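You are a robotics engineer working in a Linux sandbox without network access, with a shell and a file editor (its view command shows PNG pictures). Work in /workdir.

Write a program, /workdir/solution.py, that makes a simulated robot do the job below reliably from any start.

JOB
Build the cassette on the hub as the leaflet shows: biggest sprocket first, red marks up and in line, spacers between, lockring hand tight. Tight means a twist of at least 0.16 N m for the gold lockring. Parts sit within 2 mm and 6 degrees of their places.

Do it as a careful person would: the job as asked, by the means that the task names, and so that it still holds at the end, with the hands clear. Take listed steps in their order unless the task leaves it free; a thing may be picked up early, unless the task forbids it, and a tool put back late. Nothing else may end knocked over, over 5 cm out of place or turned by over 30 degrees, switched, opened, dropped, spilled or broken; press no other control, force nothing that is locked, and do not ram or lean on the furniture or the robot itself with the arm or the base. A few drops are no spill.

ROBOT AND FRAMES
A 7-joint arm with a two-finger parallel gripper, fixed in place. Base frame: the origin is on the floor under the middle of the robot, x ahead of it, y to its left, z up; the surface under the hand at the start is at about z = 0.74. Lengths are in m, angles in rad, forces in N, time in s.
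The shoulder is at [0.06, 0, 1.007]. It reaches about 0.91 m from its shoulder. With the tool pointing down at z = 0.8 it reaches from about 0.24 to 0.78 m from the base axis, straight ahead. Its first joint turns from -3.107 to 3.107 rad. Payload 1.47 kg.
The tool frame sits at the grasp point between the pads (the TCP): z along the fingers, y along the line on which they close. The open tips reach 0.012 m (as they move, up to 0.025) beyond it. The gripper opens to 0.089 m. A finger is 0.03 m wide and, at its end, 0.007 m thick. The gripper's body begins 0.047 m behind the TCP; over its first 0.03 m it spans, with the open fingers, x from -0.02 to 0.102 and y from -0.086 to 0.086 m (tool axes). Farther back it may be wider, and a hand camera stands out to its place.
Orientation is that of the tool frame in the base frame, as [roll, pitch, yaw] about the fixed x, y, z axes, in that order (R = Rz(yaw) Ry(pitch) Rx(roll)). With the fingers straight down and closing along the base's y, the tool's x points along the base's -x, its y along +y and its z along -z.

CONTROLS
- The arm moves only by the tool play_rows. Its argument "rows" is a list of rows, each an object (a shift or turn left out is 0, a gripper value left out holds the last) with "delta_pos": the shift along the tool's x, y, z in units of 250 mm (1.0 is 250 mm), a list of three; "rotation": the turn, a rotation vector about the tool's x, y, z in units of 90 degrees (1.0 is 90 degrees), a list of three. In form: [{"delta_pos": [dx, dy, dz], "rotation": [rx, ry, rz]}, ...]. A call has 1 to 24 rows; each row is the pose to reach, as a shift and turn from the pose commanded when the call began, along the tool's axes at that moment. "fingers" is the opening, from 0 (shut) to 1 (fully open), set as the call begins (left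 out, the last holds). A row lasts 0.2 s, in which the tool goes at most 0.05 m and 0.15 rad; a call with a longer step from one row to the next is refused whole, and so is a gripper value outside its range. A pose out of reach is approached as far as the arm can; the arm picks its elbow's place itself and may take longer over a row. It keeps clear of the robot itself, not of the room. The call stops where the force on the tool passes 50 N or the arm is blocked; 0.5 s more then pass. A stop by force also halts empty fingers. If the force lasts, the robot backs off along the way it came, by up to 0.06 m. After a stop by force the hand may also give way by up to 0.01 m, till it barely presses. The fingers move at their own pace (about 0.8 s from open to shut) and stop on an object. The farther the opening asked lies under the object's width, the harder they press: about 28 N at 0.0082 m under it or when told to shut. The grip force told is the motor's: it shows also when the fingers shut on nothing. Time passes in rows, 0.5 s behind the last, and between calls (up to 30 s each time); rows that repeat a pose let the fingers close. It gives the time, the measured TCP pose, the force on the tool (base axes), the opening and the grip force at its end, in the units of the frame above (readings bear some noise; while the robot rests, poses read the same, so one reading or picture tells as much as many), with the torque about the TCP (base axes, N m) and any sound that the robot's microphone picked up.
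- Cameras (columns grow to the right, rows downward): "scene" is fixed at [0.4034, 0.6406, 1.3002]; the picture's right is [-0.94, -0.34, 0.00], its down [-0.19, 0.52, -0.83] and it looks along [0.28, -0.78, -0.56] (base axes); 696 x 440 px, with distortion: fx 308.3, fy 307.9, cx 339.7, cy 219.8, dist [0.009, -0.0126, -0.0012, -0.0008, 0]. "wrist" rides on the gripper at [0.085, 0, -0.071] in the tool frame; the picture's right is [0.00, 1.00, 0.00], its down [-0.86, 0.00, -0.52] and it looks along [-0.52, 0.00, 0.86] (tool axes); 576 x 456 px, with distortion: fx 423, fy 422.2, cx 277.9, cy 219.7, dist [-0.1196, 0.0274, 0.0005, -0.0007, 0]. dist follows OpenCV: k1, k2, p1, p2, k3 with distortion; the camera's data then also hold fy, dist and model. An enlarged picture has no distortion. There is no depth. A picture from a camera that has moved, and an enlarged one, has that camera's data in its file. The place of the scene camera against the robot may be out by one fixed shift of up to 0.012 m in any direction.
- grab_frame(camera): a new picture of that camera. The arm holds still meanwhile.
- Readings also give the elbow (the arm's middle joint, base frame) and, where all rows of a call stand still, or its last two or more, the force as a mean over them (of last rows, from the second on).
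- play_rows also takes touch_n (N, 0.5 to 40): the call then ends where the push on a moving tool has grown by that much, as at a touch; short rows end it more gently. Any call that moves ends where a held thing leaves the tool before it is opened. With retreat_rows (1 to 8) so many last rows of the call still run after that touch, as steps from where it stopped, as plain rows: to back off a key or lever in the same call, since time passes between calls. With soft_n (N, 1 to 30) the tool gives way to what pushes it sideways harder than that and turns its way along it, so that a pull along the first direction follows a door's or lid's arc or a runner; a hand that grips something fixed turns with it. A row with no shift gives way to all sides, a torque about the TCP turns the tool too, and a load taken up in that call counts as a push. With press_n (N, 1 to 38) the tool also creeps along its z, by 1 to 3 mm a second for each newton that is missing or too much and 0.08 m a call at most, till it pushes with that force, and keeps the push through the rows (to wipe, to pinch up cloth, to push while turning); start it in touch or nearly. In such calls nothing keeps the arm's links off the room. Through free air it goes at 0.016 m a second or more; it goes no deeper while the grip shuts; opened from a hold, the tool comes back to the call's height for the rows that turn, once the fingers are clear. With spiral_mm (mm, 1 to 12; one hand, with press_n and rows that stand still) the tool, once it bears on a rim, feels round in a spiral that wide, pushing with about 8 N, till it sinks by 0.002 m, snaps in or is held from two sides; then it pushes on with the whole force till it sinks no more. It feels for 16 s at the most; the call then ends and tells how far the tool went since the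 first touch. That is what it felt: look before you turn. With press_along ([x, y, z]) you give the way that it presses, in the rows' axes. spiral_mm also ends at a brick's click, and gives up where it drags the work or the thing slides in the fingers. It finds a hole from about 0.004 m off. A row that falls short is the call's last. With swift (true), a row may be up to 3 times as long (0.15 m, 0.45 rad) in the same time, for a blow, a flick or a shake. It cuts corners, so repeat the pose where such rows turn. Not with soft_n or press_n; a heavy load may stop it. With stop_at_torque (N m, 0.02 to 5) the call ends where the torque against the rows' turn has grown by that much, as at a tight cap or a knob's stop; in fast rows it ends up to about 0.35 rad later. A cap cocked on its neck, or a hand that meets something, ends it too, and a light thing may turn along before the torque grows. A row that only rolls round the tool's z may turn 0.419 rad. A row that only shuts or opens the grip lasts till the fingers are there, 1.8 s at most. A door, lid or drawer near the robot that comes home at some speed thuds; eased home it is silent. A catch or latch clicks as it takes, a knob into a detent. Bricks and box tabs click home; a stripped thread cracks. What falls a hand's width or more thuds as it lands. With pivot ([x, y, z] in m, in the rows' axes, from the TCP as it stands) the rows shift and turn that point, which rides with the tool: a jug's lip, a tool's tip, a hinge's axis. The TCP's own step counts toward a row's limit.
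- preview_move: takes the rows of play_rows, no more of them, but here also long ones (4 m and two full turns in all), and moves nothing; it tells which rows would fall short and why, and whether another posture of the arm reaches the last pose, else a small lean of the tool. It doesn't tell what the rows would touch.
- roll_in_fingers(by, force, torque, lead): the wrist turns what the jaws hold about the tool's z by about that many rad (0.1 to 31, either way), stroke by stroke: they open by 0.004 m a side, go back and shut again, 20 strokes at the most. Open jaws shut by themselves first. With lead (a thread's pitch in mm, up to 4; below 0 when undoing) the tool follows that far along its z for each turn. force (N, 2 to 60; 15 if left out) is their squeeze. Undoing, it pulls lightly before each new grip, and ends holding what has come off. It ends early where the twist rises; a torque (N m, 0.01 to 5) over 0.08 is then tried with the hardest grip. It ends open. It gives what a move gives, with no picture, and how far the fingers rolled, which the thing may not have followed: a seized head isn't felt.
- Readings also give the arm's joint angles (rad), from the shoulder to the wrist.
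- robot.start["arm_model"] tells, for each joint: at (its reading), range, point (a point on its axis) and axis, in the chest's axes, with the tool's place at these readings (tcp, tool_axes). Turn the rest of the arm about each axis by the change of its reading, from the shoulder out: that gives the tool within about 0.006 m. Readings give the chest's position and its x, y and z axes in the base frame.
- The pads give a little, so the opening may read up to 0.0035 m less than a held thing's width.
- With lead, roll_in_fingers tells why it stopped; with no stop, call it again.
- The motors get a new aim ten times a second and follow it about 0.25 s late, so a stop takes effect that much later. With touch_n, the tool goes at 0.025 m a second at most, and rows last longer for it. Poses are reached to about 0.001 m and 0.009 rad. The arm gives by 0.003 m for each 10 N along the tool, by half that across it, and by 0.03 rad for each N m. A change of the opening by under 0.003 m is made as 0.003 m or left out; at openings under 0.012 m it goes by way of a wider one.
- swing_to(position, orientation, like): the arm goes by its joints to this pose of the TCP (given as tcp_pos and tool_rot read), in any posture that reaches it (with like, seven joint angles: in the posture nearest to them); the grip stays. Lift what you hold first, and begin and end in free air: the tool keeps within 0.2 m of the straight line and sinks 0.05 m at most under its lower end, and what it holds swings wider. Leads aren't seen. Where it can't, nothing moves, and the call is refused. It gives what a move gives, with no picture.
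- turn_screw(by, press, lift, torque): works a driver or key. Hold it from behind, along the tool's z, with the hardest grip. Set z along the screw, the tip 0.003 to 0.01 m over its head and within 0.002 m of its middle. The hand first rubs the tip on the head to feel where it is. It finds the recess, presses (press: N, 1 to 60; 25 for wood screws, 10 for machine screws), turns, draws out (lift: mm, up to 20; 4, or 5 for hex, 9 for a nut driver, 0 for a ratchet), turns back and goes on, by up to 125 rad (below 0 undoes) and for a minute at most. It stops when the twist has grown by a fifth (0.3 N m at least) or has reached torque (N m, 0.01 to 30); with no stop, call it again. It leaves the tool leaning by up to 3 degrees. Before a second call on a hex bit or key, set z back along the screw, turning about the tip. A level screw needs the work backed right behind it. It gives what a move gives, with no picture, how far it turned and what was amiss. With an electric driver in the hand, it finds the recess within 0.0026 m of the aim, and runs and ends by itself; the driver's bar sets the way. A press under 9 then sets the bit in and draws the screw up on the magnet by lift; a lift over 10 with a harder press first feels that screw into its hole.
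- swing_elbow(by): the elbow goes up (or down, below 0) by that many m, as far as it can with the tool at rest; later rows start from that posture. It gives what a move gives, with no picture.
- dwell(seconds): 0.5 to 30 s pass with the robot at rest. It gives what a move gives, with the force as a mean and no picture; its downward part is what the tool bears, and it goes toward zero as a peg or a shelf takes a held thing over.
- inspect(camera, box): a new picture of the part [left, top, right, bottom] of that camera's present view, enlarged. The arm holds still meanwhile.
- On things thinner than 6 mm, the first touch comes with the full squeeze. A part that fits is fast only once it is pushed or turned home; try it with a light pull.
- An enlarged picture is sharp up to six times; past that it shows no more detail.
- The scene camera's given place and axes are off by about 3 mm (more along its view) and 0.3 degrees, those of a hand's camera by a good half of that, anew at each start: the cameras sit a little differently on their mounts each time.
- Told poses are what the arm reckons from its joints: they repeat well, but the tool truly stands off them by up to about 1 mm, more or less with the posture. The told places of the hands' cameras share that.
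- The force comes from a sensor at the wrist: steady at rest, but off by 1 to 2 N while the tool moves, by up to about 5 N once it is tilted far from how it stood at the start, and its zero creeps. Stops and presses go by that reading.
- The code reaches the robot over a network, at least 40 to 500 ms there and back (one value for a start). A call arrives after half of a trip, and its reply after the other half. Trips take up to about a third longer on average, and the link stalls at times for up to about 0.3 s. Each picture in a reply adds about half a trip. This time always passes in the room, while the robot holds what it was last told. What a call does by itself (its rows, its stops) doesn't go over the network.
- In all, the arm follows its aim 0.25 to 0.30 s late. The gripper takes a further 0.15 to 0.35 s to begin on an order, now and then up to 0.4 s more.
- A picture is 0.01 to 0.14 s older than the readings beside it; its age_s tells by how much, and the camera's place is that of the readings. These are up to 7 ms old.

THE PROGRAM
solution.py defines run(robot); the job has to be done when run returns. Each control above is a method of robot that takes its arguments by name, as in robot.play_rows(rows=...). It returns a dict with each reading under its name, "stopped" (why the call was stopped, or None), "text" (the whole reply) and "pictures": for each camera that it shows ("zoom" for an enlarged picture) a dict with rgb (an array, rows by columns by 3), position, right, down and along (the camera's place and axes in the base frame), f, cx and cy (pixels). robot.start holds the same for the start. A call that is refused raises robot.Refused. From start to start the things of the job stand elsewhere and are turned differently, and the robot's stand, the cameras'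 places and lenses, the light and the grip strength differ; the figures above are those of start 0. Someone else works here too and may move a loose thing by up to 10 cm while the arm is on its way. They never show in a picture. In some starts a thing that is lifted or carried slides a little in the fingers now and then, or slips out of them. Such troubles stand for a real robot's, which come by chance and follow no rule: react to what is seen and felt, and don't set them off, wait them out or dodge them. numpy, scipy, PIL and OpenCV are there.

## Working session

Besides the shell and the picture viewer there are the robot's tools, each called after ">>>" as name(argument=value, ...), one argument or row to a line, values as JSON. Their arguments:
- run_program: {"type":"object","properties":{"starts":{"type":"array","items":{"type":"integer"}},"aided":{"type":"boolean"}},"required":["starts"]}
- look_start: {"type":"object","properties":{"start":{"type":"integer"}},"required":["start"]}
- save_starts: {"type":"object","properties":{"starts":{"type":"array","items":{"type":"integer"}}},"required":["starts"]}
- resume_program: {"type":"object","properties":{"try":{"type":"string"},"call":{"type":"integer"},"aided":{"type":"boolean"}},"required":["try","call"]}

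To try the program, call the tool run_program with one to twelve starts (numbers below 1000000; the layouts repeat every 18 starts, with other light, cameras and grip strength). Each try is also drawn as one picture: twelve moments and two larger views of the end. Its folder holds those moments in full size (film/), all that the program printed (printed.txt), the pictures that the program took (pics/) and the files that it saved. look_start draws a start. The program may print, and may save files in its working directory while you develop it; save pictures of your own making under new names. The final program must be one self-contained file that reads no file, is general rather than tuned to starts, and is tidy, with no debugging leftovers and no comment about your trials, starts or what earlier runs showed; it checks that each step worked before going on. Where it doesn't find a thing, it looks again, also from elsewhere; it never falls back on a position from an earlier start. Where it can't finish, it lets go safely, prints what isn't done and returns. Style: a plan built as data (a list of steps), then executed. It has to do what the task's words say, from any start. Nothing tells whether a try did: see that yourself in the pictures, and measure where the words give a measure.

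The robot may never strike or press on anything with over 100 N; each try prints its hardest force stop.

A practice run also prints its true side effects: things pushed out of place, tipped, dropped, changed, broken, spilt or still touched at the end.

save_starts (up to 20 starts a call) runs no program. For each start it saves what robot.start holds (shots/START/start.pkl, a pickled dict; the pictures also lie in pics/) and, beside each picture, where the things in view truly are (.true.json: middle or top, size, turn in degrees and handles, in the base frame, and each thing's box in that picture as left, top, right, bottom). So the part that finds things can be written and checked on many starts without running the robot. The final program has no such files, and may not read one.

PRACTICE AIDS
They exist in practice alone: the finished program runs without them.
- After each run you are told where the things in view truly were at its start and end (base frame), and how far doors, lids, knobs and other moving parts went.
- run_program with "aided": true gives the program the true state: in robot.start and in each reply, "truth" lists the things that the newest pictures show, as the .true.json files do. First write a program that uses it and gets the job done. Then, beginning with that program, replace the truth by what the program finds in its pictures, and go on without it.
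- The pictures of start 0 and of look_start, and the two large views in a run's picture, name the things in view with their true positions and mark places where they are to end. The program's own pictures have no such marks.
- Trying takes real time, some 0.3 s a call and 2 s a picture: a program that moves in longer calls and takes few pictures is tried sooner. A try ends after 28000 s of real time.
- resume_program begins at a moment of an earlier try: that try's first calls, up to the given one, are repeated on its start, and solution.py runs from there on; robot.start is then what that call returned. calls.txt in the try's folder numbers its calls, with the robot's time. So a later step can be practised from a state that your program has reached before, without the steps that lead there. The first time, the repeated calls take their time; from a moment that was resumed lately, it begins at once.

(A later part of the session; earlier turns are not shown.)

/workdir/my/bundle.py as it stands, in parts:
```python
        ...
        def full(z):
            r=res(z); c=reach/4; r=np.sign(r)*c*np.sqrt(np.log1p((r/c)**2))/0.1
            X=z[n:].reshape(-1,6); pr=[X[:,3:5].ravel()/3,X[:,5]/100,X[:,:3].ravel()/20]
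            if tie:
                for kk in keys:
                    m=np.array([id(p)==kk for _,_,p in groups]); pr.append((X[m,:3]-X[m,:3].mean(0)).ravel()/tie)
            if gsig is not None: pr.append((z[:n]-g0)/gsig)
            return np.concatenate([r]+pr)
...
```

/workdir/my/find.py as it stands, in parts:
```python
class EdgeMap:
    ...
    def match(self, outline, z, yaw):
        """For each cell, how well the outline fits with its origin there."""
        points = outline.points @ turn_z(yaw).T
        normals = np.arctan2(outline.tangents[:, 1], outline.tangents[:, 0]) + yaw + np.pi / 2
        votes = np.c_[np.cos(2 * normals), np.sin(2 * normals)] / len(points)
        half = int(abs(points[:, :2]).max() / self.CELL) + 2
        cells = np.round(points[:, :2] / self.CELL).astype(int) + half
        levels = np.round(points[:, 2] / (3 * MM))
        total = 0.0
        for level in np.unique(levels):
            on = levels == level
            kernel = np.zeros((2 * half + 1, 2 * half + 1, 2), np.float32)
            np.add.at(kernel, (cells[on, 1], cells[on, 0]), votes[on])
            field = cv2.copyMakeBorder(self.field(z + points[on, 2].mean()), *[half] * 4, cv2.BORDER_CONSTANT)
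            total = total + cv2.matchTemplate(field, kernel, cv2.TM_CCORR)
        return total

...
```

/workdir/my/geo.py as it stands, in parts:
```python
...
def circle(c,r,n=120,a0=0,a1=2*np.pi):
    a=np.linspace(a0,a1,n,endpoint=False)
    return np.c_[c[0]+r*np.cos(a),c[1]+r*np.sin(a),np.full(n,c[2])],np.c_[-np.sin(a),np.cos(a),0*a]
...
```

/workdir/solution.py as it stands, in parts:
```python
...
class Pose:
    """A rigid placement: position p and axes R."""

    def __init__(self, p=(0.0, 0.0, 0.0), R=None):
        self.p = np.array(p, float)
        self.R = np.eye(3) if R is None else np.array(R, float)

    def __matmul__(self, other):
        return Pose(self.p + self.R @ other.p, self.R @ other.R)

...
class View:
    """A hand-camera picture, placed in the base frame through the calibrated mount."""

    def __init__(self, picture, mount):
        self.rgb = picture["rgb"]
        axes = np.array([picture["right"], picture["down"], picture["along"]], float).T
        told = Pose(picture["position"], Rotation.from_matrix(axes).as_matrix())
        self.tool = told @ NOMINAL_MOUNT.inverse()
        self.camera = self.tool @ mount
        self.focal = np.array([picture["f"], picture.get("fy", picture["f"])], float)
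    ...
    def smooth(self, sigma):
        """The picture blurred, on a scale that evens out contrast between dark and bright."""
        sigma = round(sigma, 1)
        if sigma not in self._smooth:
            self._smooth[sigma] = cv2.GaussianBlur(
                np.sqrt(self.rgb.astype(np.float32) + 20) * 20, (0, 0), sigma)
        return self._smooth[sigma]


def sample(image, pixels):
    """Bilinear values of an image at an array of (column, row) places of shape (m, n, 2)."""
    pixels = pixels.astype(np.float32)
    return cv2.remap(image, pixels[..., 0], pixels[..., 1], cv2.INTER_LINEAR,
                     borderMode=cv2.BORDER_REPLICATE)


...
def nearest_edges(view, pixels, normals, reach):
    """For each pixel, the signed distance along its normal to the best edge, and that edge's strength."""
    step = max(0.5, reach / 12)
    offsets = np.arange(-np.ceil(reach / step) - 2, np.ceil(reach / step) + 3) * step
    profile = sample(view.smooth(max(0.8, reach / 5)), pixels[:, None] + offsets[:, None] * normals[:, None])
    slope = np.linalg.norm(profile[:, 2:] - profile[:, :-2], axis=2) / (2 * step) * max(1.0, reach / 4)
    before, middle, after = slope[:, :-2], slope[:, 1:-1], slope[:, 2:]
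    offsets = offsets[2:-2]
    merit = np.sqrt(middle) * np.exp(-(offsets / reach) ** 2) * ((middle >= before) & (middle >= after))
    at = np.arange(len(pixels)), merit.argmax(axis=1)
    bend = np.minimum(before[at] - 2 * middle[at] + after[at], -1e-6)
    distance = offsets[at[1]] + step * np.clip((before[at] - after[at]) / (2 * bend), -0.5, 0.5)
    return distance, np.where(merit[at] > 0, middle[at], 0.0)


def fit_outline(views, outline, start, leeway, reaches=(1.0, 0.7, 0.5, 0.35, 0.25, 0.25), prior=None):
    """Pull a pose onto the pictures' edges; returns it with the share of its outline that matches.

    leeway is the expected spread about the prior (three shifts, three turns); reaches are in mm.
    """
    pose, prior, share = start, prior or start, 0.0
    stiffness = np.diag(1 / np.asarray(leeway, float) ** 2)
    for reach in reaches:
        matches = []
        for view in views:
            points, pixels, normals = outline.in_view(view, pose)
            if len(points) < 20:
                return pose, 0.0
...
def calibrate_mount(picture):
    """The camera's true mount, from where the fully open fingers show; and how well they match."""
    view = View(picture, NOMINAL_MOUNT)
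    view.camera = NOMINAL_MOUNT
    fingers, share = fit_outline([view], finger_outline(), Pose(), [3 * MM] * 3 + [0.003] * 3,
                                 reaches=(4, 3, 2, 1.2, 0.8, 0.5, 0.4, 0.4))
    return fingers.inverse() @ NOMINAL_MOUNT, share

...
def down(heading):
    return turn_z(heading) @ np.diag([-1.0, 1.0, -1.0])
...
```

```bash
cd /workdir; ls runs; for d in runs/012_start0 runs/011_start0; do echo $d; grep -v note $d/printed.txt | cut -c1-190 | tail -32; done
```

```text
002_start1
003_start0
004_start0
005_start0
006_start0
008_start0
009_start0
010_start0
011_start0
012_start0
013_start0
013_start1
013_start2
013_start3
013_start4
013_start5
013_start6
013_start7
013_start8
014_start10
014_start11
014_start12
014_start13
014_start14
014_start15
014_start16
014_start17
014_start9
runs/012_start0
  turn 4 0 t 639.4 p [ 554.  -337.8  886.5] err [-0.6   0.8   0.   -0.94  2.38  3.8 ] F [-3.8, 0.7, 3.1] T [-0.01, 0.14, 0.03] w 0.0391 g 26.6 None
  turn 4 1 t 641.5 p [ 553.2 -337.6  886.3] err [0. 0. 0. 0. 0. 0.] F [-5.0, 2.6, 2.5] T [-0.05, 0.07, 0.04] w 0.0391 g 26.5 None
  turn 4 2 t 643.5 p [ 553.2 -337.4  886.1] err [0. 0. 0. 0. 0. 0.] F [-8.7, 5.9, 2.3] T [0.07, 0.23, 0.04] w 0.0391 g 26.2 None
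   ring [ 553.22 -337.25  868.58] yaw 180.00 tilt [0.01 0.09] 0.8730213642120361 rel hub [-0.94  0.21 12.14]
  turn 4 3 t 646.7 p [ 553.6 -337.3  885.9] err [0. 0. 0. 0. 0. 0.] F [-11.6, 7.7, 3.4] T [0.12, 0.33, 0.03] w 0.0391 g 26.1 None
  turn 4 4 t 648.8 p [ 555.2 -340.8  885.9] err [0. 0. 0. 0. 0. 0.] F [-9.2, 4.2, 3.8] T [0.12, 0.31, 0.06] w 0.0389 g 25.4 None
  turn 4 5 t 650.9 p [ 553.3 -341.3  885.8] err [0. 0. 0. 0. 0. 0.] F [-10.2, 1.3, 3.3] T [0.03, 0.28, 0.06] w 0.0389 g 25.1 None
   ring [ 553.56 -337.02  868.31] yaw 180.00 tilt [0.22 0.46] 0.8066081404685974 rel hub [-0.6   0.44 11.87]
  turn 4 6 t 654.0 p [ 551.6 -340.6  885.9] err [0. 0. 0. 0. 0. 0.] F [-15.6, 0.6, 4.2] T [-0.04, 0.21, 0.08] w 0.0389 g 25.4 None
  turn 4 7 t 656.1 p [ 552.5 -337.9  885.1] err [0. 0. 0. 0. 0. 0.] F [-17.8, 1.9, 2.2] T [0.05, 0.46, 0.03] w 0.0389 g 24.7 None
  turn 4 8 t 658.2 p [ 555.9 -337.5  884.7] err [0. 0. 0. 0. 0. 0.] F [-15.9, 3.0, 2.2] T [0.03, 0.35, 0.0] w 0.0389 g 25.3 None
   ring [ 554.1  -337.64  868.47] yaw 180.00 tilt [0.64 0.22] 0.8491345047950745 rel hub [-0.06 -0.18 12.03]
stroke [ 554.11 -337.6   868.46] yaw 180.00 tilt [0.6  0.25] 0.9095063209533691 rel hub [-0.05 -0.14 12.02]
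   short [  8.7    2.7    1.23  -1.91 -19.71  10.15]
back [ 554.3  -337.41  868.  ] yaw -180.00 tilt [ 0.1  -0.35] 0.917778730392456 rel hub [ 0.14  0.05 11.56]
grip t 673.6 p [ 554.3 -339.1  886.4] err [-0.3  -0.5  -0.17 -4.   -1.59 -3.79] F [-0.4, 0.0, -0.1] T [0.02, 0.03, 0.0] w 0.0391 g 26.4 None
  creep 88.9 t 675.4 p [ 554.3 -339.1  886.4] err [0.  0.  0.  0.  0.  2.5] F [0.0, -0.3, -0.3] T [0.03, 0.02, 0.03] w 0.0391 g 26.3 None
  creep 87.9 t 677.0 p [ 554.3 -339.1  886.4] err [ 0.    0.    0.    1.   -0.04  2.  ] F [0.0, -0.1, -0.2] T [0.01, 0.03, 0.02] w 0.0391 g 25.8 None
  creep 86.9 t 678.8 p [ 554.2 -339.1  886.4] err [-0.1  0.   0.   0.   0.   2.5] F [-0.1, -0.2, -0.3] T [0.02, 0.0, 0.03] w 0.0391 g 26.0 None
  creep 86.0 t 680.4 p [ 554.2 -339.1  886.4] err [-0.1  0.   0.   0.   0.   4. ] F [0.1, -0.1, -0.4] T [0.02, 0.03, 0.01] w 0.0391 g 26.4 None
  creep 84.8 t 682.1 p [ 554.2 -339.1  886.4] err [-0.1  0.   0.   0.  -0.   0.5] F [0.1, -0.1, -0.6] T [0.0, 0.02, 0.03] w 0.0391 g 26.2 None
  creep 83.8 t 683.8 p [ 554.1 -339.1  886.4] err [-0.2  0.   0.   0.  -0.   1. ] F [0.1, 0.1, -0.3] T [-0.03, 0.03, 0.01] w 0.0391 g 25.9 None
  creep 82.9 t 685.5 p [ 554.1 -339.1  886.4] err [-0.2  0.   0.   0.   0.   2.5] F [0.1, 0.0, -0.4] T [-0.02, 0.04, 0.03] w 0.0391 g 25.9 None
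  creep 81.9 t 687.2 p [ 554.  -339.1  886.4] err [-0.3   0.    0.    0.99 -0.14  3.  ] F [0.0, -0.1, -0.3] T [0.0, 0.04, 0.01] w 0.0391 g 26.4 None
  creep 81.0 t 688.9 p [ 554.  -339.1  886.4] err [-0.3  0.   0.   0.   0.   4.5] F [-0.2, 0.0, -0.3] T [-0.02, 0.01, 0.03] w 0.0391 g 26.0 None
  creep 79.7 t 690.6 p [ 554.  -339.1  886.4] err [-0.3   0.    0.    0.98 -0.18 -1.  ] F [0.1, -0.1, -0.5] T [0.0, 0.04, 0.03] w 0.0391 g 26.1 None
  creep 78.8 t 692.2 p [ 553.9 -339.1  886.3] err [-0.4  0.  -0.1  0.   0.   1.5] F [-0.2, 0.0, -0.2] T [-0.02, 0.0, 0.03] w 0.0391 g 26.6 None
  creep 77.8 t 694.0 p [ 553.9 -339.1  886.3] err [-0.4   0.   -0.1   0.98 -0.21  1.  ] F [0.0, 0.2, -0.4] T [-0.03, 0.01, 0.02] w 0.0391 g 25.8 None
  creep 76.9 t 695.6 p [ 553.9 -339.1  886.3] err [-0.4  0.  -0.1 -0.  -0.   2.5] F [0.0, 0.0, -0.4] T [0.0, 0.01, 0.02] w 0.0391 g 25.7 None
  creep 75.9 t 697.3 p [ 553.7 -339.   886.4] err [-0.6   0.1   0.    0.97 -0.25  2.  ] F [0.2, 0.1, -0.6] T [-0.01, 0.04, 0.03] w 0.0391 g 26.8 None
open t 698.8 p [ 554.7 -338.6  886.4] err [ 0.4   0.5   0.    0.97 -0.25  2.  ] F [0.1, 0.1, -0.5] T [-0.02, 0.01, -0.01] w 0.0512 g 0.1 None
end [ 554.   -337.54  868.1 ] yaw -180.00 tilt [ 0.15 -0.34] 0.8915891647338867 rel hub [-0.16 -0.08 11.66]
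runs/011_start0
  turn t 659.2 p [ 554.2 -337.8  886.1] err [   0.04   -0.34   -0.86    1.71    5.96 1965.39] F [0.0, 0.2, -0.4] T [0.0, -0.04, 0.0] w 0.0391 g 25.7 None
  turn t 661.2 p [ 554.2 -337.9  886.1] err [   0.04   -0.44   -0.86   -1.36    2.74 1968.8 ] F [2.2, -3.3, -0.5] T [-0.02, 0.01, 0.03] w 0.0391 g 25.6 None
  turn t 662.9 p [ 554.1 -338.   886. ] err [  -0.06   -0.54   -0.96    0.12    1.88 1968.4 ] F [2.2, -3.4, -0.4] T [-0.04, -0.02, 0.03] w 0.0391 g 25.2 None
  turn t 664.6 p [ 553.7 -338.2  886.2] err [  -0.46   -0.74   -0.76    3.99   -0.4  1964.  ] F [1.9, -3.3, -0.3] T [-0.1, 0.01, 0.02] w 0.0391 g 25.3 None
stroke [ 553.95 -338.21  868.07] yaw -180.00 tilt [ 0.08 -0.21] 0.7596012949943542 rel hub [-0.21 -0.75 11.63]
grip t 673.8 p [ 553.7 -337.8  885.9] err [  -0.46   -0.34   -0.28    5.3     1.57 1965.59] F [0.4, -0.2, 0.0] T [0.04, 0.01, 0.0] w 0.0391 g 25.2 None
  turn t 675.9 p [ 553.8 -337.8  885.8] err [  -0.36   -0.34   -0.38    1.68   -1.81 1969.19] F [0.3, 0.0, -0.2] T [-0.01, 0.02, 0.02] w 0.0391 g 25.0 None
  turn t 678.0 p [ 554.1 -337.8  885.7] err [  -0.06   -0.34   -0.48    2.03    2.24 1966.79] F [-0.2, 0.7, -0.4] T [-0.12, -0.12, 0.03] w 0.0391 g 25.0 None
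  turn t 679.9 p [ 554.2 -337.9  885.6] err [   0.04   -0.44   -0.58   -0.25    3.01 1965.39] F [3.2, -2.3, -0.5] T [-0.01, 0.03, 0.03] w 0.0391 g 24.9 None
  turn t 681.5 p [ 554.1 -338.1  885.5] err [  -0.06   -0.64   -0.68   -1.88    3.8  1966.8 ] F [4.3, -2.6, -0.5] T [-0.09, -0.01, 0.03] w 0.0391 g 25.0 None
  turn t 683.2 p [ 554.  -338.1  885.4] err [  -0.16   -0.64   -0.78   -2.23    2.03 1963.4 ] F [2.7, -2.0, -0.6] T [0.01, -0.03, 0.03] w 0.0391 g 24.9 None
  turn t 684.9 p [ 553.9 -338.2  885.3] err [  -0.26   -0.74   -0.88    0.39    0.58 1965.  ] F [2.6, -3.0, -0.3] T [-0.08, -0.01, 0.03] w 0.0391 g 25.1 None
stroke [ 553.87 -338.48  867.54] yaw -180.00 tilt [ 0.09 -0.12] 0.773806095123291 rel hub [-0.29 -1.02 11.1 ]
grip t 694.5 p [ 553.6 -337.5  885.4] err [  -0.56   -0.04   -0.25    4.32    2.22 1963.59] F [-0.1, -0.1, -0.3] T [-0.01, 0.01, -0.01] w 0.0391 g 25.5 None
  turn t 696.6 p [ 553.8 -337.5  885.3] err [  -0.36   -0.04   -0.35    0.62   -2.33 1967.19] F [0.3, 0.0, -0.5] T [0.01, 0.01, 0.02] w 0.0391 g 24.6 None
  turn t 698.4 p [ 554.1 -337.4  885.2] err [  -0.06    0.06   -0.45    0.86    5.86 1964.78] F [0.3, 1.0, -0.5] T [-0.19, -0.12, -0.04] w 0.0391 g 24.7 None
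  turn t 700.1 p [ 554.2 -337.7  885.1] err [   0.04   -0.24   -0.55   -0.25    3.01 1963.39] F [1.1, 0.5, -0.6] T [-0.01, 0.02, 0.0] w 0.0391 g 24.8 None
  turn t 702.2 p [ 554.2 -337.8  885.1] err [0. 0. 0. 0. 0. 0.] F [1.1, 0.4, -0.5] T [0.02, 0.05, -0.1] w 0.0391 g 25.2 stopped in row 4: the torque grew by the amount asked; the commanded p
  creep -179.4 t 703.7 p [ 554.2 -337.8  885. ] err [ 0.    0.   -0.1  -1.   -0.01 11.  ] F [0.2, 0.2, -0.5] T [-0.01, 0.02, 0.12] w 0.0391 g 24.7 None
  creep 179.1 t 705.2 p [ 554.2 -337.8  885. ] err [ 0.    0.   -0.1  -1.    0.02  4.81] F [0.2, 0.1, -0.5] T [-0.01, 0.05, 0.12] w 0.0391 g 24.3 None
  creep 178.1 t 706.6 p [ 554.2 -337.8  885. ] err [ 0.    0.   -0.1  -1.    0.04  7.81] F [0.0, 0.0, -0.4] T [0.0, 0.02, 0.14] w 0.0391 g 25.4 None
  creep 177.0 t 708.1 p [ 554.2 -337.8  885. ] err [ 0.    0.   -0.1  -1.11 -1.94  7.81] F [0.1, 0.2, -0.4] T [-0.02, 0.02, 0.02] w 0.0391 g 24.5 None
  creep 175.8 t 709.6 p [ 554.2 -337.8  885. ] err [ 0.    0.   -0.1  -1.15 -1.92  6.81] F [0.1, 0.2, -0.2] T [-0.03, 0.0, 0.0] w 0.0391 g 24.9 None
  creep 174.6 t 711.1 p [ 554.2 -337.8  885. ] err [ 0.    0.   -0.1  -1.09 -0.9   5.81] F [0.3, 0.0, -0.3] T [-0.01, 0.04, 0.04] w 0.0391 g 25.4 None
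  creep 173.2 t 712.6 p [ 554.2 -337.8  884.9] err [ 0.    0.   -0.2  -1.23 -1.87  1.81] F [0.3, 0.0, -0.4] T [0.0, 0.05, 0.03] w 0.0391 g 25.3 None
  creep 172.2 t 714.0 p [ 554.2 -337.8  884.9] err [ 0.    0.   -0.2  -1.27 -1.84  3.81] F [0.2, -0.2, -0.5] T [0.02, 0.03, 0.01] w 0.0391 g 25.3 None
  creep 171.3 t 715.5 p [ 554.2 -337.8  884.9] err [ 0.    0.   -0.2  -1.3  -1.82  8.81] F [0.2, -0.2, -0.5] T [0.02, 0.03, 0.03] w 0.0391 g 25.4 None
  creep 170.0 t 717.0 p [ 554.2 -337.8  884.9] err [ 0.    0.   -0.2  -1.34 -1.79  5.81] F [-0.2, 0.0, -0.5] T [0.03, 0.0, 0.0] w 0.0391 g 24.7 None
  creep 169.1 t 718.5 p [ 554.2 -337.8  884.9] err [ 0.    0.   -0.2  -1.37 -1.77  9.81] F [-0.2, -0.1, -0.4] T [0.02, 0.0, 0.13] w 0.0391 g 25.1 None
  creep 168.0 t 720.0 p [ 554.2 -337.9  884.9] err [ 0.   -0.1  -0.2  -1.4  -1.74 10.81] F [-0.3, -0.2, -0.3] T [0.04, -0.01, 0.25] w 0.0391 g 25.3 None
open t 721.5 p [ 554.1 -337.9  884.9] err [-0.1  -0.1  -0.2  -1.41 -1.73  2.81] F [0.1, -0.1, -0.4] T [0.01, 0.02, 0.0] w 0.0504 g 0.1 None
end [ 554.05 -338.04  866.54] yaw 180.00 tilt [0.19 0.03] 0.7002782821655273 rel hub [-0.11 -0.58 10.1 ]
```

```bash
cd /workdir/my; mkdir -p src; cat > src/a_geometry.py <<'E'
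"""Builds the cassette on the hub: sprockets from big to small, spacers between, then the lockring."""
from dataclasses import dataclass

import cv2
import numpy as np
from scipy.spatial.transform import Rotation

MM = 0.001
UP = np.array([0.0, 0.0, 1.0])

SHOULDER = np.array([0.06, 0.0])
TRAVEL_HEIGHT = 0.92
WRIST_LIMIT = 2.65
CAMERA_PLACE = np.array([0.0849, 0.0002, -0.0707])
CAMERA_AXES = np.array([[0.0, 1.0, 0.0], [-0.856, 0.0, -0.517], [-0.517, 0.0, 0.856]])

BENCH_HEIGHT = 0.739
BOARD_HEIGHT = 0.748
CHAIN_PITCH = 12.7 * MM
SPACER_RADII = (17.5 * MM, 20.9 * MM)
SPACER_THICKNESS = 2.36 * MM
LOCKRING_RADII = (11.7 * MM, 20.0 * MM)
FLANGE_RADIUS = 29 * MM
FLANGE_DEPTH = 35.2 * MM
THREAD_PITCH = 1.06 * MM


# ---------------------------------------------------------------- geometry

def wrap(angle):
    return (angle + np.pi) % (2 * np.pi) - np.pi


def unit(v):
    return v / np.maximum(np.linalg.norm(v, axis=-1, keepdims=True), 1e-12)


def turn_z(angle):
    return Rotation.from_euler("z", angle).as_matrix()


def turn_y(angle):
    return Rotation.from_euler("y", angle).as_matrix()


def pointing_down(heading):
    return turn_z(heading) @ np.diag([-1.0, 1.0, -1.0])


def azimuth(point):
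    return np.arctan2(point[1] - SHOULDER[1], point[0] - SHOULDER[0])


def wrist_angle(point, heading):
    """About what the last joint reads with the tool pointing down at this point."""
    return wrap(azimuth(point) - heading - np.pi)


def heading_for(point, wrist):
    return azimuth(point) - wrist - np.pi


def level_distance(a, b):
    return float(np.linalg.norm(a[:2] - b[:2]))


def ring_points(radius, z=0.0, count=36):
    angles = np.linspace(0, 2 * np.pi, count, endpoint=False)
    return np.c_[radius * np.cos(angles), radius * np.sin(angles), np.full(count, z)]


class Pose:
    """A rigid placement: position p and axes R."""

    def __init__(self, p=(0.0, 0.0, 0.0), R=None):
        self.p = np.array(p, float)
        self.R = np.eye(3) if R is None else np.array(R, float)

    def __matmul__(self, other):
        return Pose(self.p + self.R @ other.p, self.R @ other.R)

    def inverse(self):
        return Pose(-self.R.T @ self.p, self.R.T)

    def apply(self, points):
        return points @ self.R.T + self.p

    def nudged(self, step):
        """Shifted by step[:3] and turned about its own origin by the rotation vector step[3:]."""
        return Pose(self.p + step[:3], Rotation.from_rotvec(step[3:]).as_matrix() @ self.R)

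    def offset_from(self, other):
        return np.r_[self.p - other.p, Rotation.from_matrix(self.R @ other.R.T).as_rotvec()]

    def raised(self, height):
        return Pose(self.p + height * UP, self.R)

    def at_height(self, z):
        return self.raised(z - self.p[2])

    def spun(self, angle):
        return Pose(self.p, self.R @ turn_z(angle))

    @property
    def yaw(self):
        return np.arctan2(self.R[1, 0], self.R[0, 0])

    @property
    def heading(self):
        """The yaw of a tool that points down."""
        return wrap(self.yaw + np.pi)

    @property
    def tilt(self):
        return np.arccos(np.clip(self.R[2, 2], -1.0, 1.0))


NOMINAL_MOUNT = Pose(CAMERA_PLACE, unit(CAMERA_AXES).T)
E
cat > src/b_shapes.py <<'E'


# ---------------------------------------------------------------- shapes of the parts

class Outline:
    """Edge samples of a thing in its own frame.

    `faces` is, for an edge that shows from one side only, the direction of that side, else zero.
    """

    def __init__(self, points, tangents, faces=None):
        self.points, self.tangents = points, tangents
        self.faces = np.zeros_like(points) if faces is None else faces

    def __add__(self, other):
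        return Outline(np.vstack([self.points, other.points]), np.vstack([self.tangents, other.tangents]),
                       np.vstack([self.faces, other.faces]))

    def seen_from(self, side):
        """The same edges, showing only to eyes on their right (side 1) or left (side -1)."""
        return Outline(self.points, self.tangents, side * np.cross(self.tangents, UP))

    def lowered(self, depth):
        return Outline(self.points - depth * UP, self.tangents, self.faces)

    def in_view(self, view, pose):
        """The edge samples that the view can show, with their pixels and edge normals there."""
        points = pose.apply(self.points)
        pixels = view.project(points)
        along = unit(view.project(points + 1e-5 * self.tangents @ pose.R.T) - pixels)
        facing = ((self.faces @ pose.R.T) * unit(view.camera.p - points)).sum(axis=1)
        keep = view.contains(pixels) & ((facing > 0.05) | ~self.faces.any(axis=1))
        return self.points[keep], pixels[keep], np.c_[along[:, 1], -along[:, 0]][keep]


def path_outline(corners, spacing):
    """Evenly spaced samples along a polyline."""
    steps = np.diff(corners, axis=0)
    ends = np.cumsum(np.linalg.norm(steps, axis=1))
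    count = max(int(round(ends[-1] / spacing)), 1)
    at = (np.arange(count) + 0.5) * ends[-1] / count
    index = np.searchsorted(ends, at)
    tangents = unit(steps[index])
    return Outline(corners[index + 1] - tangents * (ends[index] - at)[:, None], tangents)


def polar_outline(angles, radii, z, spacing):
    return path_outline(np.c_[radii * np.cos(angles), radii * np.sin(angles), np.full(len(angles), z)], spacing)


def circle_outline(radius, z=0.0, spacing=0.8 * MM):
    return polar_outline(np.linspace(0, 2 * np.pi, 181), radius, z, spacing)


def spline_outline(inner, outer, half_width, marked_half_width, z=0.0):
    """Nine splines: at the inner radius around every 40 degrees, widest at the red mark."""
    degrees = np.arange(0.0, 360.1, 0.2)
    off_middle = abs((degrees + 20) % 40 - 20)
    limit = np.where(abs(wrap(np.radians(degrees))) < np.radians(20), marked_half_width, half_width)
    return polar_outline(np.radians(degrees), np.where(off_middle < limit, inner, outer), z, 0.55 * MM)


def finger_outline():
    """Straight silhouette edges of the fully open fingers, in the tool frame."""
    lines = [((-11, 44.4, 11.0), (12, 44.4, 11.0)), ((-14.5, 44.4, 7), (-14.5, 44.4, -16)),
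             ((16, 47.5, 9.3), (16, 50.5, 9.3)), ((16, 51.1, 8), (16, 51.1, -2)),
             ((16, 51.9, -7), (16, 51.9, -18))]
    pieces = [path_outline(np.array(line) * [1, side, 1] * MM, 0.7 * MM) for line in lines for side in (-1, 1)]
    return sum(pieces[1:], pieces[0])


def tip_reach(opening):
    """How far the finger tips stand beyond the TCP at this opening."""
    return np.sqrt((54.7 * MM) ** 2 - (opening / 2 - 9.4 * MM) ** 2) - 30.5 * MM


@dataclass(frozen=True, eq=False)
class Part:
    """A kind of part. Its origin is the middle of its top face; x points to its red mark, if any."""

    name: str
    outline: Outline        # all its edges, for measuring
    template: Outline       # its plainest edges, for searching
    least_score: float      # how well the template has to match
    waits_at: float         # height of its top as it is laid out
    thickness: float = 0.0
    width: float = 0.0      # what the gripper reads on it
    bite: float = 0.0       # how far the finger tips reach below its top
    teeth: int = 0


def sprocket(teeth):
    pitch_radius = CHAIN_PITCH / 2 / np.sin(np.pi / teeth)
    angles = np.linspace(0, 2 * np.pi, 100 * teeth + 1)
    phase = abs((angles * teeth / (2 * np.pi) + 0.5) % 1 - 0.5)
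    height = np.interp(phase, [0, 0.062, 0.11, 0.158, 0.2, 0.24, 0.3, 0.39, 0.5],
                       [2.0, 1.97, 1.18, 0.09, -1.09, -2.01, -2.92, -3.62, -3.86]) * MM
    rim = polar_outline(angles, pitch_radius + height, 0.0, 1.0 * MM)
    bore = spline_outline(16.26 * MM, 17.45 * MM, 8.1, 13.3)
    return Part(f"{teeth}-tooth sprocket", rim + bore, rim, 0.66, 0.7765, thickness=1.8 * MM,
                width=2 * pitch_radius + 1.7 * MM, bite=3.6 * MM, teeth=teeth)


def spacer():
    inner, outer = (circle_outline(r) for r in SPACER_RADII)
    walls = inner.lowered(SPACER_THICKNESS).seen_from(-1) + outer.lowered(SPACER_THICKNESS).seen_from(1)
    return Part("spacer", inner + outer + walls, inner + outer, 0.66, 0.771, thickness=SPACER_THICKNESS,
                width=41.3 * MM, bite=3.4 * MM)


def lockring():
    inner, outer = LOCKRING_RADII
    chamfer = 0.65 * MM
    edges = (circle_outline(inner, -chamfer) + circle_outline(inner + chamfer)
             + circle_outline(outer, -chamfer) + circle_outline(outer - chamfer))
    return Part("lockring", edges, circle_outline(inner + 0.2 * MM) + circle_outline(outer), 0.7, 0.7595,
                thickness=12 * MM, width=39.1 * MM, bite=5.5 * MM)


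def hub():
    """Its origin is the middle of the freehub's rim; the axle stands out above it."""
    edges = (circle_outline(5 * MM, 12 * MM) + circle_outline(7.5 * MM, 8 * MM) + circle_outline(8.5 * MM, 7 * MM)
             + circle_outline(15.07 * MM) + spline_outline(15.52 * MM, 16.32 * MM, 12.5, 17.4)
             + spline_outline(16.02 * MM, 17.25 * MM, 9.8, 14.8, -0.9 * MM))
    template = (circle_outline(5 * MM, 12 * MM, 0.4 * MM) + circle_outline(8.5 * MM, 7 * MM, 0.7 * MM)
                + circle_outline(15.1 * MM, 0.0, 1.2 * MM) + circle_outline(FLANGE_RADIUS, -FLANGE_DEPTH, 1.5 * MM))
    return Part("hub", edges, template, 0.42, 0.857)


SPROCKETS = [sprocket(teeth) for teeth in (21, 19, 17, 16, 15, 14, 13, 12, 11)]
SPACER, LOCKRING, HUB = spacer(), lockring(), hub()
E
cat > src/c_vision.py <<'E'


# ---------------------------------------------------------------- seeing

def sample(image, pixels):
    """Bilinear values of an image at an array of (column, row) places of shape (m, n, 2)."""
    pixels = pixels.astype(np.float32)
    return cv2.remap(image, pixels[..., 0], pixels[..., 1], cv2.INTER_LINEAR, borderMode=cv2.BORDER_REPLICATE)


def edge_directions(image):
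    """Doubled-angle edge directions: of about unit length on edges and zero elsewhere."""
    gx, gy = (cv2.Sobel(image, cv2.CV_32F, *order) / 8 for order in ((1, 0), (0, 1)))
    weight = 1 / ((gx * gx + gy * gy).sum(axis=2) + 25)
    return np.dstack([(gx * gx - gy * gy).sum(axis=2) * weight, 2 * (gx * gy).sum(axis=2) * weight])


class View:
    """A hand-camera picture, placed in the base frame through the calibrated mount."""

    def __init__(self, picture, mount):
        self.rgb = picture["rgb"]
        axes = np.array([picture["right"], picture["down"], picture["along"]], float).T
        told = Pose(picture["position"], Rotation.from_matrix(axes).as_matrix())
        self.tool = told @ NOMINAL_MOUNT.inverse()
        self.camera = self.tool @ mount
        self.focal = np.array([picture["f"], picture.get("fy", picture["f"])], float)
        self.centre = np.array([picture["cx"], picture["cy"]], float)
        self.dist = np.array(picture.get("dist", np.zeros(5)), float)
        self.size = np.array(self.rgb.shape[1::-1])
        self._smooth, self._directions = {}, {}

    def project(self, points):
        local = (points - self.camera.p) @ self.camera.R
        xy = local[..., :2] / np.maximum(local[..., 2:], 1e-3)
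        k1, k2, p1, p2, k3 = self.dist
        x, y = xy[..., 0], xy[..., 1]
        r2 = np.minimum(x * x + y * y, 1.5)
        gain = 1 + r2 * (k1 + r2 * (k2 + r2 * k3))
        xy = np.stack([x * gain + 2 * p1 * x * y + p2 * (r2 + 2 * x * x),
                       y * gain + 2 * p2 * x * y + p1 * (r2 + 2 * y * y)], axis=-1)
        return xy * self.focal + self.centre

    def contains(self, pixels, margin=2):
        return ((pixels >= margin) & (pixels <= self.size - 1 - margin)).all(axis=-1)

    def pixels_per_metre(self, point):
        return self.focal[0] / max((point - self.camera.p) @ self.camera.R[:, 2], 0.02)

    def middle_at(self, z):
        """Where the camera's axis meets the level plane at height z."""
        along = self.camera.R[:, 2]
        return self.camera.p + along * (z - self.camera.p[2]) / along[2]

    def smooth(self, sigma):
        """The picture blurred, on a scale that evens out contrast between dark and bright."""
        sigma = round(sigma, 1)
        if sigma not in self._smooth:
            self._smooth[sigma] = cv2.GaussianBlur(np.sqrt(self.rgb.astype(np.float32) + 20) * 20, (0, 0), sigma)
        return self._smooth[sigma]

    def agreement(self, outline, pose, sigma=1.2):
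        """How well the picture's edges run along an outline: up to 1."""
        if sigma not in self._directions:
            self._directions[sigma] = edge_directions(self.smooth(sigma) * max(sigma, 1.0))
        _, pixels, normals = outline.in_view(self, pose)
        if len(pixels) < 20:
            return 0.0
        doubled = np.c_[normals[:, 0] ** 2 - normals[:, 1] ** 2, 2 * normals[:, 0] * normals[:, 1]]
        return float((sample(self._directions[sigma], pixels[None])[0] * doubled).sum(axis=1).mean())

    def colours(self, points):
        """Shares of red, green and blue at base-frame points, as three rows."""
        rgb = sample(self.rgb, self.project(points)[None])[0].astype(float) + 5
        return (rgb / rgb.sum(axis=1, keepdims=True)).T

    def redness(self, points):
        red, green, blue = self.colours(points)
        return red - 2 * green + blue


class EdgeMap:
    """A view's edges as they would lie on level planes around a place, for template search."""

    CELL = 1.0 * MM

    def __init__(self, view, middle, half_span):
        self.view = view
        self.middle = np.array(middle[:2], float)
        self.steps = np.arange(-half_span, half_span, self.CELL)
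        self._fields = {}

    def field(self, z):
        key = round(z / MM)
        if key not in self._fields:
            x, y = np.meshgrid(self.middle[0] + self.steps, self.middle[1] + self.steps)
            pixels = self.view.project(np.dstack([x, y, np.full_like(x, z)]))
            blur = max(0.5 * self.CELL * self.view.pixels_per_metre(np.r_[self.middle, z]), 0.5)
            flat = cv2.GaussianBlur(sample(self.view.smooth(blur), pixels), (0, 0), 0.7)
            self._fields[key] = edge_directions(flat) * self.view.contains(pixels)[..., None]
        return self._fields[key]

    def match(self, outline, z, yaw):
        """For each cell, how well the outline fits with its origin there."""
        points = outline.points @ turn_z(yaw).T
        doubled = 2 * (np.arctan2(outline.tangents[:, 1], outline.tangents[:, 0]) + yaw) + np.pi
        votes = np.c_[np.cos(doubled), np.sin(doubled)] / len(points)
        half = int(abs(points[:, :2]).max() / self.CELL) + 2
        cells = np.round(points[:, :2] / self.CELL).astype(int) + half
        levels = np.round(points[:, 2] / (3 * MM))
        total = 0.0
        for level in np.unique(levels):
            on = levels == level
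            kernel = np.zeros((2 * half + 1, 2 * half + 1, 2), np.float32)
            np.add.at(kernel, (cells[on, 1], cells[on, 0]), votes[on])
            field = cv2.copyMakeBorder(self.field(z + points[on, 2].mean()), *[half] * 4, cv2.BORDER_CONSTANT)
            total = total + cv2.matchTemplate(field, kernel, cv2.TM_CCORR)
        return total

    def detect(self, part, z):
        """(score, pose) of all that looks like the part, lying level with its top at height z."""
        yaws = np.arange(8) * np.pi / 4 / part.teeth if part.teeth else [0.0]
        scores = np.array([self.match(part.template, z, yaw) for yaw in yaws])
        best, found = scores.max(axis=0), []
        for _ in range(24):
            row, column = np.unravel_index(best.argmax(), best.shape)
            if best[row, column] < part.least_score:
                break
            pose = Pose([*(self.middle + self.steps[[column, row]]), z], turn_z(yaws[scores[:, row, column].argmax()]))
            if has_colour_of(part, self.view, pose):
                found.append((float(best[row, column]), turned_to_mark(part, self.view, pose)[0]))
            cv2.circle(best, (int(column), int(row)), 12, 0.0, -1)
        return found


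def has_colour_of(part, view, pose):
    """Spacers are blue, the lockring is golden and the hub stands on a blue plate."""
    if part is SPACER:
        red, _, blue = view.colours(pose.apply(ring_points(np.mean(SPACER_RADII))))
        return np.median(blue - red) > 0.05
    if part is LOCKRING:
        _, green, blue = view.colours(pose.apply(ring_points(np.mean(LOCKRING_RADII))))
        return np.median(green - blue) > 0.09
    if part is HUB:
        red, _, blue = view.colours(pose.at_height(BENCH_HEIGHT + 5 * MM).apply(ring_points(35 * MM)))
        return np.mean(blue - red > 0.04) > 0.3
    return True


def turned_to_mark(part, view, pose):
    """The pose spun so that x points to the red mark, and whether that mark shows clearly."""
    if part is HUB:
        turns = np.radians(np.arange(0, 360, 4))
        mark = np.c_[np.full(6, 16.2), np.zeros(6), np.linspace(-30, -8, 6)] * MM
    elif part.teeth:
        turns = np.arange(part.teeth) * 2 * np.pi / part.teeth
        mark = np.c_[np.linspace(17.2, min(20.5, part.width / MM / 2 - 4.6), 6), np.zeros((6, 2))] * MM
    else:
        return pose, True
    red = np.array([view.redness(pose.spun(turn).apply(mark)).mean() for turn in turns])
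    if part is HUB:
        red *= [pose.spun(turn).R[:, 0] @ (view.camera.p - pose.p) > 16 * MM for turn in turns]
        red = (np.roll(red, 2) + np.roll(red, 1) + red + np.roll(red, -1) + np.roll(red, -2)) / 5
    return pose.spun(turns[red.argmax()]), red.max() - np.median(red) > 0.08


def nearest_edges(view, pixels, normals, reach):
    """For each pixel, the signed distance along its normal to the best edge, and that edge's strength."""
    step = max(0.5, reach / 12)
    offsets = np.arange(-np.ceil(reach / step) - 2, np.ceil(reach / step) + 3) * step
    profile = sample(view.smooth(max(0.8, reach / 5)), pixels[:, None] + offsets[:, None] * normals[:, None])
    slope = np.linalg.norm(profile[:, 2:] - profile[:, :-2], axis=2) / (2 * step) * max(1.0, reach / 4)
    before, middle, after = slope[:, :-2], slope[:, 1:-1], slope[:, 2:]
    offsets = offsets[2:-2]
    merit = np.sqrt(middle) * np.exp(-(offsets / reach) ** 2) * ((middle >= before) & (middle >= after))
    at = np.arange(len(pixels)), merit.argmax(axis=1)
    bend = np.minimum(before[at] - 2 * middle[at] + after[at], -1e-6)
    distance = offsets[at[1]] + step * np.clip((before[at] - after[at]) / (2 * bend), -0.5, 0.5)
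    return distance, np.where(merit[at] > 0, middle[at], 0.0)


def fit_outline(views, outline, start, leeway, reaches=(1.0, 0.7, 0.5, 0.35, 0.25, 0.25), prior=None):
    """Pull a pose onto the pictures' edges; returns it with the share of its outline that matches.

    leeway is the expected spread about the prior (three shifts, three turns); reaches are in mm.
    """
    pose, prior, share = start, prior or start, 0.0
    stiffness = np.diag(1 / np.asarray(leeway, float) ** 2)
    for reach in reaches:
        matches = []
        for view in views:
            points, pixels, normals = outline.in_view(view, pose)
            if len(points) < 20:
                return pose, 0.0
            scale = view.pixels_per_metre(pose.p)
            window = max(reach * MM * scale, 1.5)
            distance, strength = nearest_edges(view, pixels, normals, window)
            matches.append((view, points, pixels + distance[:, None] * normals, normals,
                            np.clip((strength - 1.5) / 2.5, 0, 1), window, scale))
        for _ in range(4):
            hessian, gradient, shares = stiffness.copy(), stiffness @ prior.offset_from(pose), []
            for view, points, edges, normals, trust, window, scale in matches:
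                world = pose.apply(points)
                pixels = view.project(world)
                error = ((edges - pixels) * normals).sum(axis=1)
                by_shift = np.stack([((view.project(world + 1e-5 * axis) - pixels) * normals).sum(axis=1) / 1e-5
                                     for axis in np.eye(3)], axis=1)
                jacobian = np.c_[by_shift, np.cross(world - pose.p, by_shift)]
                weight = trust / (1 + (error / (0.3 * window)) ** 2) ** 2 / window ** 2
                hessian += jacobian.T @ (jacobian * weight[:, None])
                gradient += jacobian.T @ (error * weight)
                shares.append(np.mean(trust * (abs(error) < max(0.13 * MM * scale, 0.7))))
            pose, share = pose.nudged(np.linalg.solve(hessian, gradient)), float(np.mean(shares))
    return pose, share


def measure(view, part, guess, tilt_leeway=0.002, shifts=((0, 0, 0),)):
    """The best fit of a part near a guess, started at each of the shifts (mm), and its matching share."""
    spin = 0.05 if part.teeth or part is HUB else 1e-4
    leeway = [3 * MM] * 3 + [tilt_leeway] * 2 + [spin]
    fits = [fit_outline([view], part.outline, Pose(guess.p + np.array(shift) * MM, guess.R), leeway,
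                        reaches=reaches, prior=guess)
            for shift in shifts for reaches in ((0.7, 0.5, 0.35, 0.25, 0.25), (2, 1.5, 1, 0.7, 0.5, 0.35, 0.25, 0.25))]
    return max(fits, key=lambda fit: fit[1])


def along_sight(view, point, distances):
    """Shifts (mm) along the line of sight to a point: where one picture leaves the most doubt."""
    return [distance * unit(point - view.camera.p) for distance in distances]


def calibrate_mount(pictures):
    """The camera's true mount, from where the fully open fingers show; and how well they match."""
    views = [View(picture, NOMINAL_MOUNT) for picture in pictures]
    for view in views:
        view.camera = NOMINAL_MOUNT
    fits = [fit_outline(views, finger_outline(), Pose(depth * MM * NOMINAL_MOUNT.R[:, 2]), [3 * MM] * 3 + [0.003] * 3,
                        reaches=(3, 2, 1.2, 0.8, 0.5, 0.4, 0.4), prior=Pose()) for depth in (-6, -3, 0, 3, 6)]
    fingers, share = max(fits, key=lambda fit: fit[1])
    return fingers.inverse() @ NOMINAL_MOUNT, share
E
cat > src/d_arm.py <<'E'


# ---------------------------------------------------------------- the arm

class Arm:
    """Moves the tool to poses in the base frame, keeping track of the pose last commanded."""

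    def __init__(self, robot):
        self.robot = robot
        self.mount = NOMINAL_MOUNT
        self.note(robot.start)
        self.aim = self.tool

    def note(self, reply):
        self.tool = Pose(reply["tcp_pos"], Rotation.from_euler("xyz", reply["tool_rot"]).as_matrix())
        self.force, self.torque = np.array(reply["force"]), np.array(reply["torque"])
        self.opening = reply["gripper_width"]
        self.stopped = reply.get("stopped")
        self.reply = reply  # DBG
        dbg_note(self)  # DBG

    def play(self, poses, **options):
        """Runs through the poses, one row each; returns whether the tool got to the last."""
        rows = []
        for pose in poses:
            step = self.aim.inverse() @ pose
            rows.append({"delta_pos": (step.p / 0.25).tolist(),
                         "rotation": (Rotation.from_matrix(step.R).as_rotvec() / (np.pi / 2)).tolist()})
        self.note(self.robot.play_rows(rows=rows, **options))
        miss = self.tool.offset_from(poses[-1])
        on_line = np.linalg.norm(miss[:2]) < 3 * MM and np.linalg.norm(miss[3:]) < 0.03
        arrived = on_line and abs(miss[2]) < 4 * MM and not self.stopped
        if arrived:
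            self.aim = poses[-1]
        elif on_line:
            self.aim = poses[-1].at_height(self.tool.p[2])
        else:
            self.aim = self.tool
        if not arrived: log("   not arrived", miss * 1000, self.stopped)  # DBG
        return arrived

    def follow(self, poses, settle=0, **options):
        poses = poses + poses[-1:] * settle
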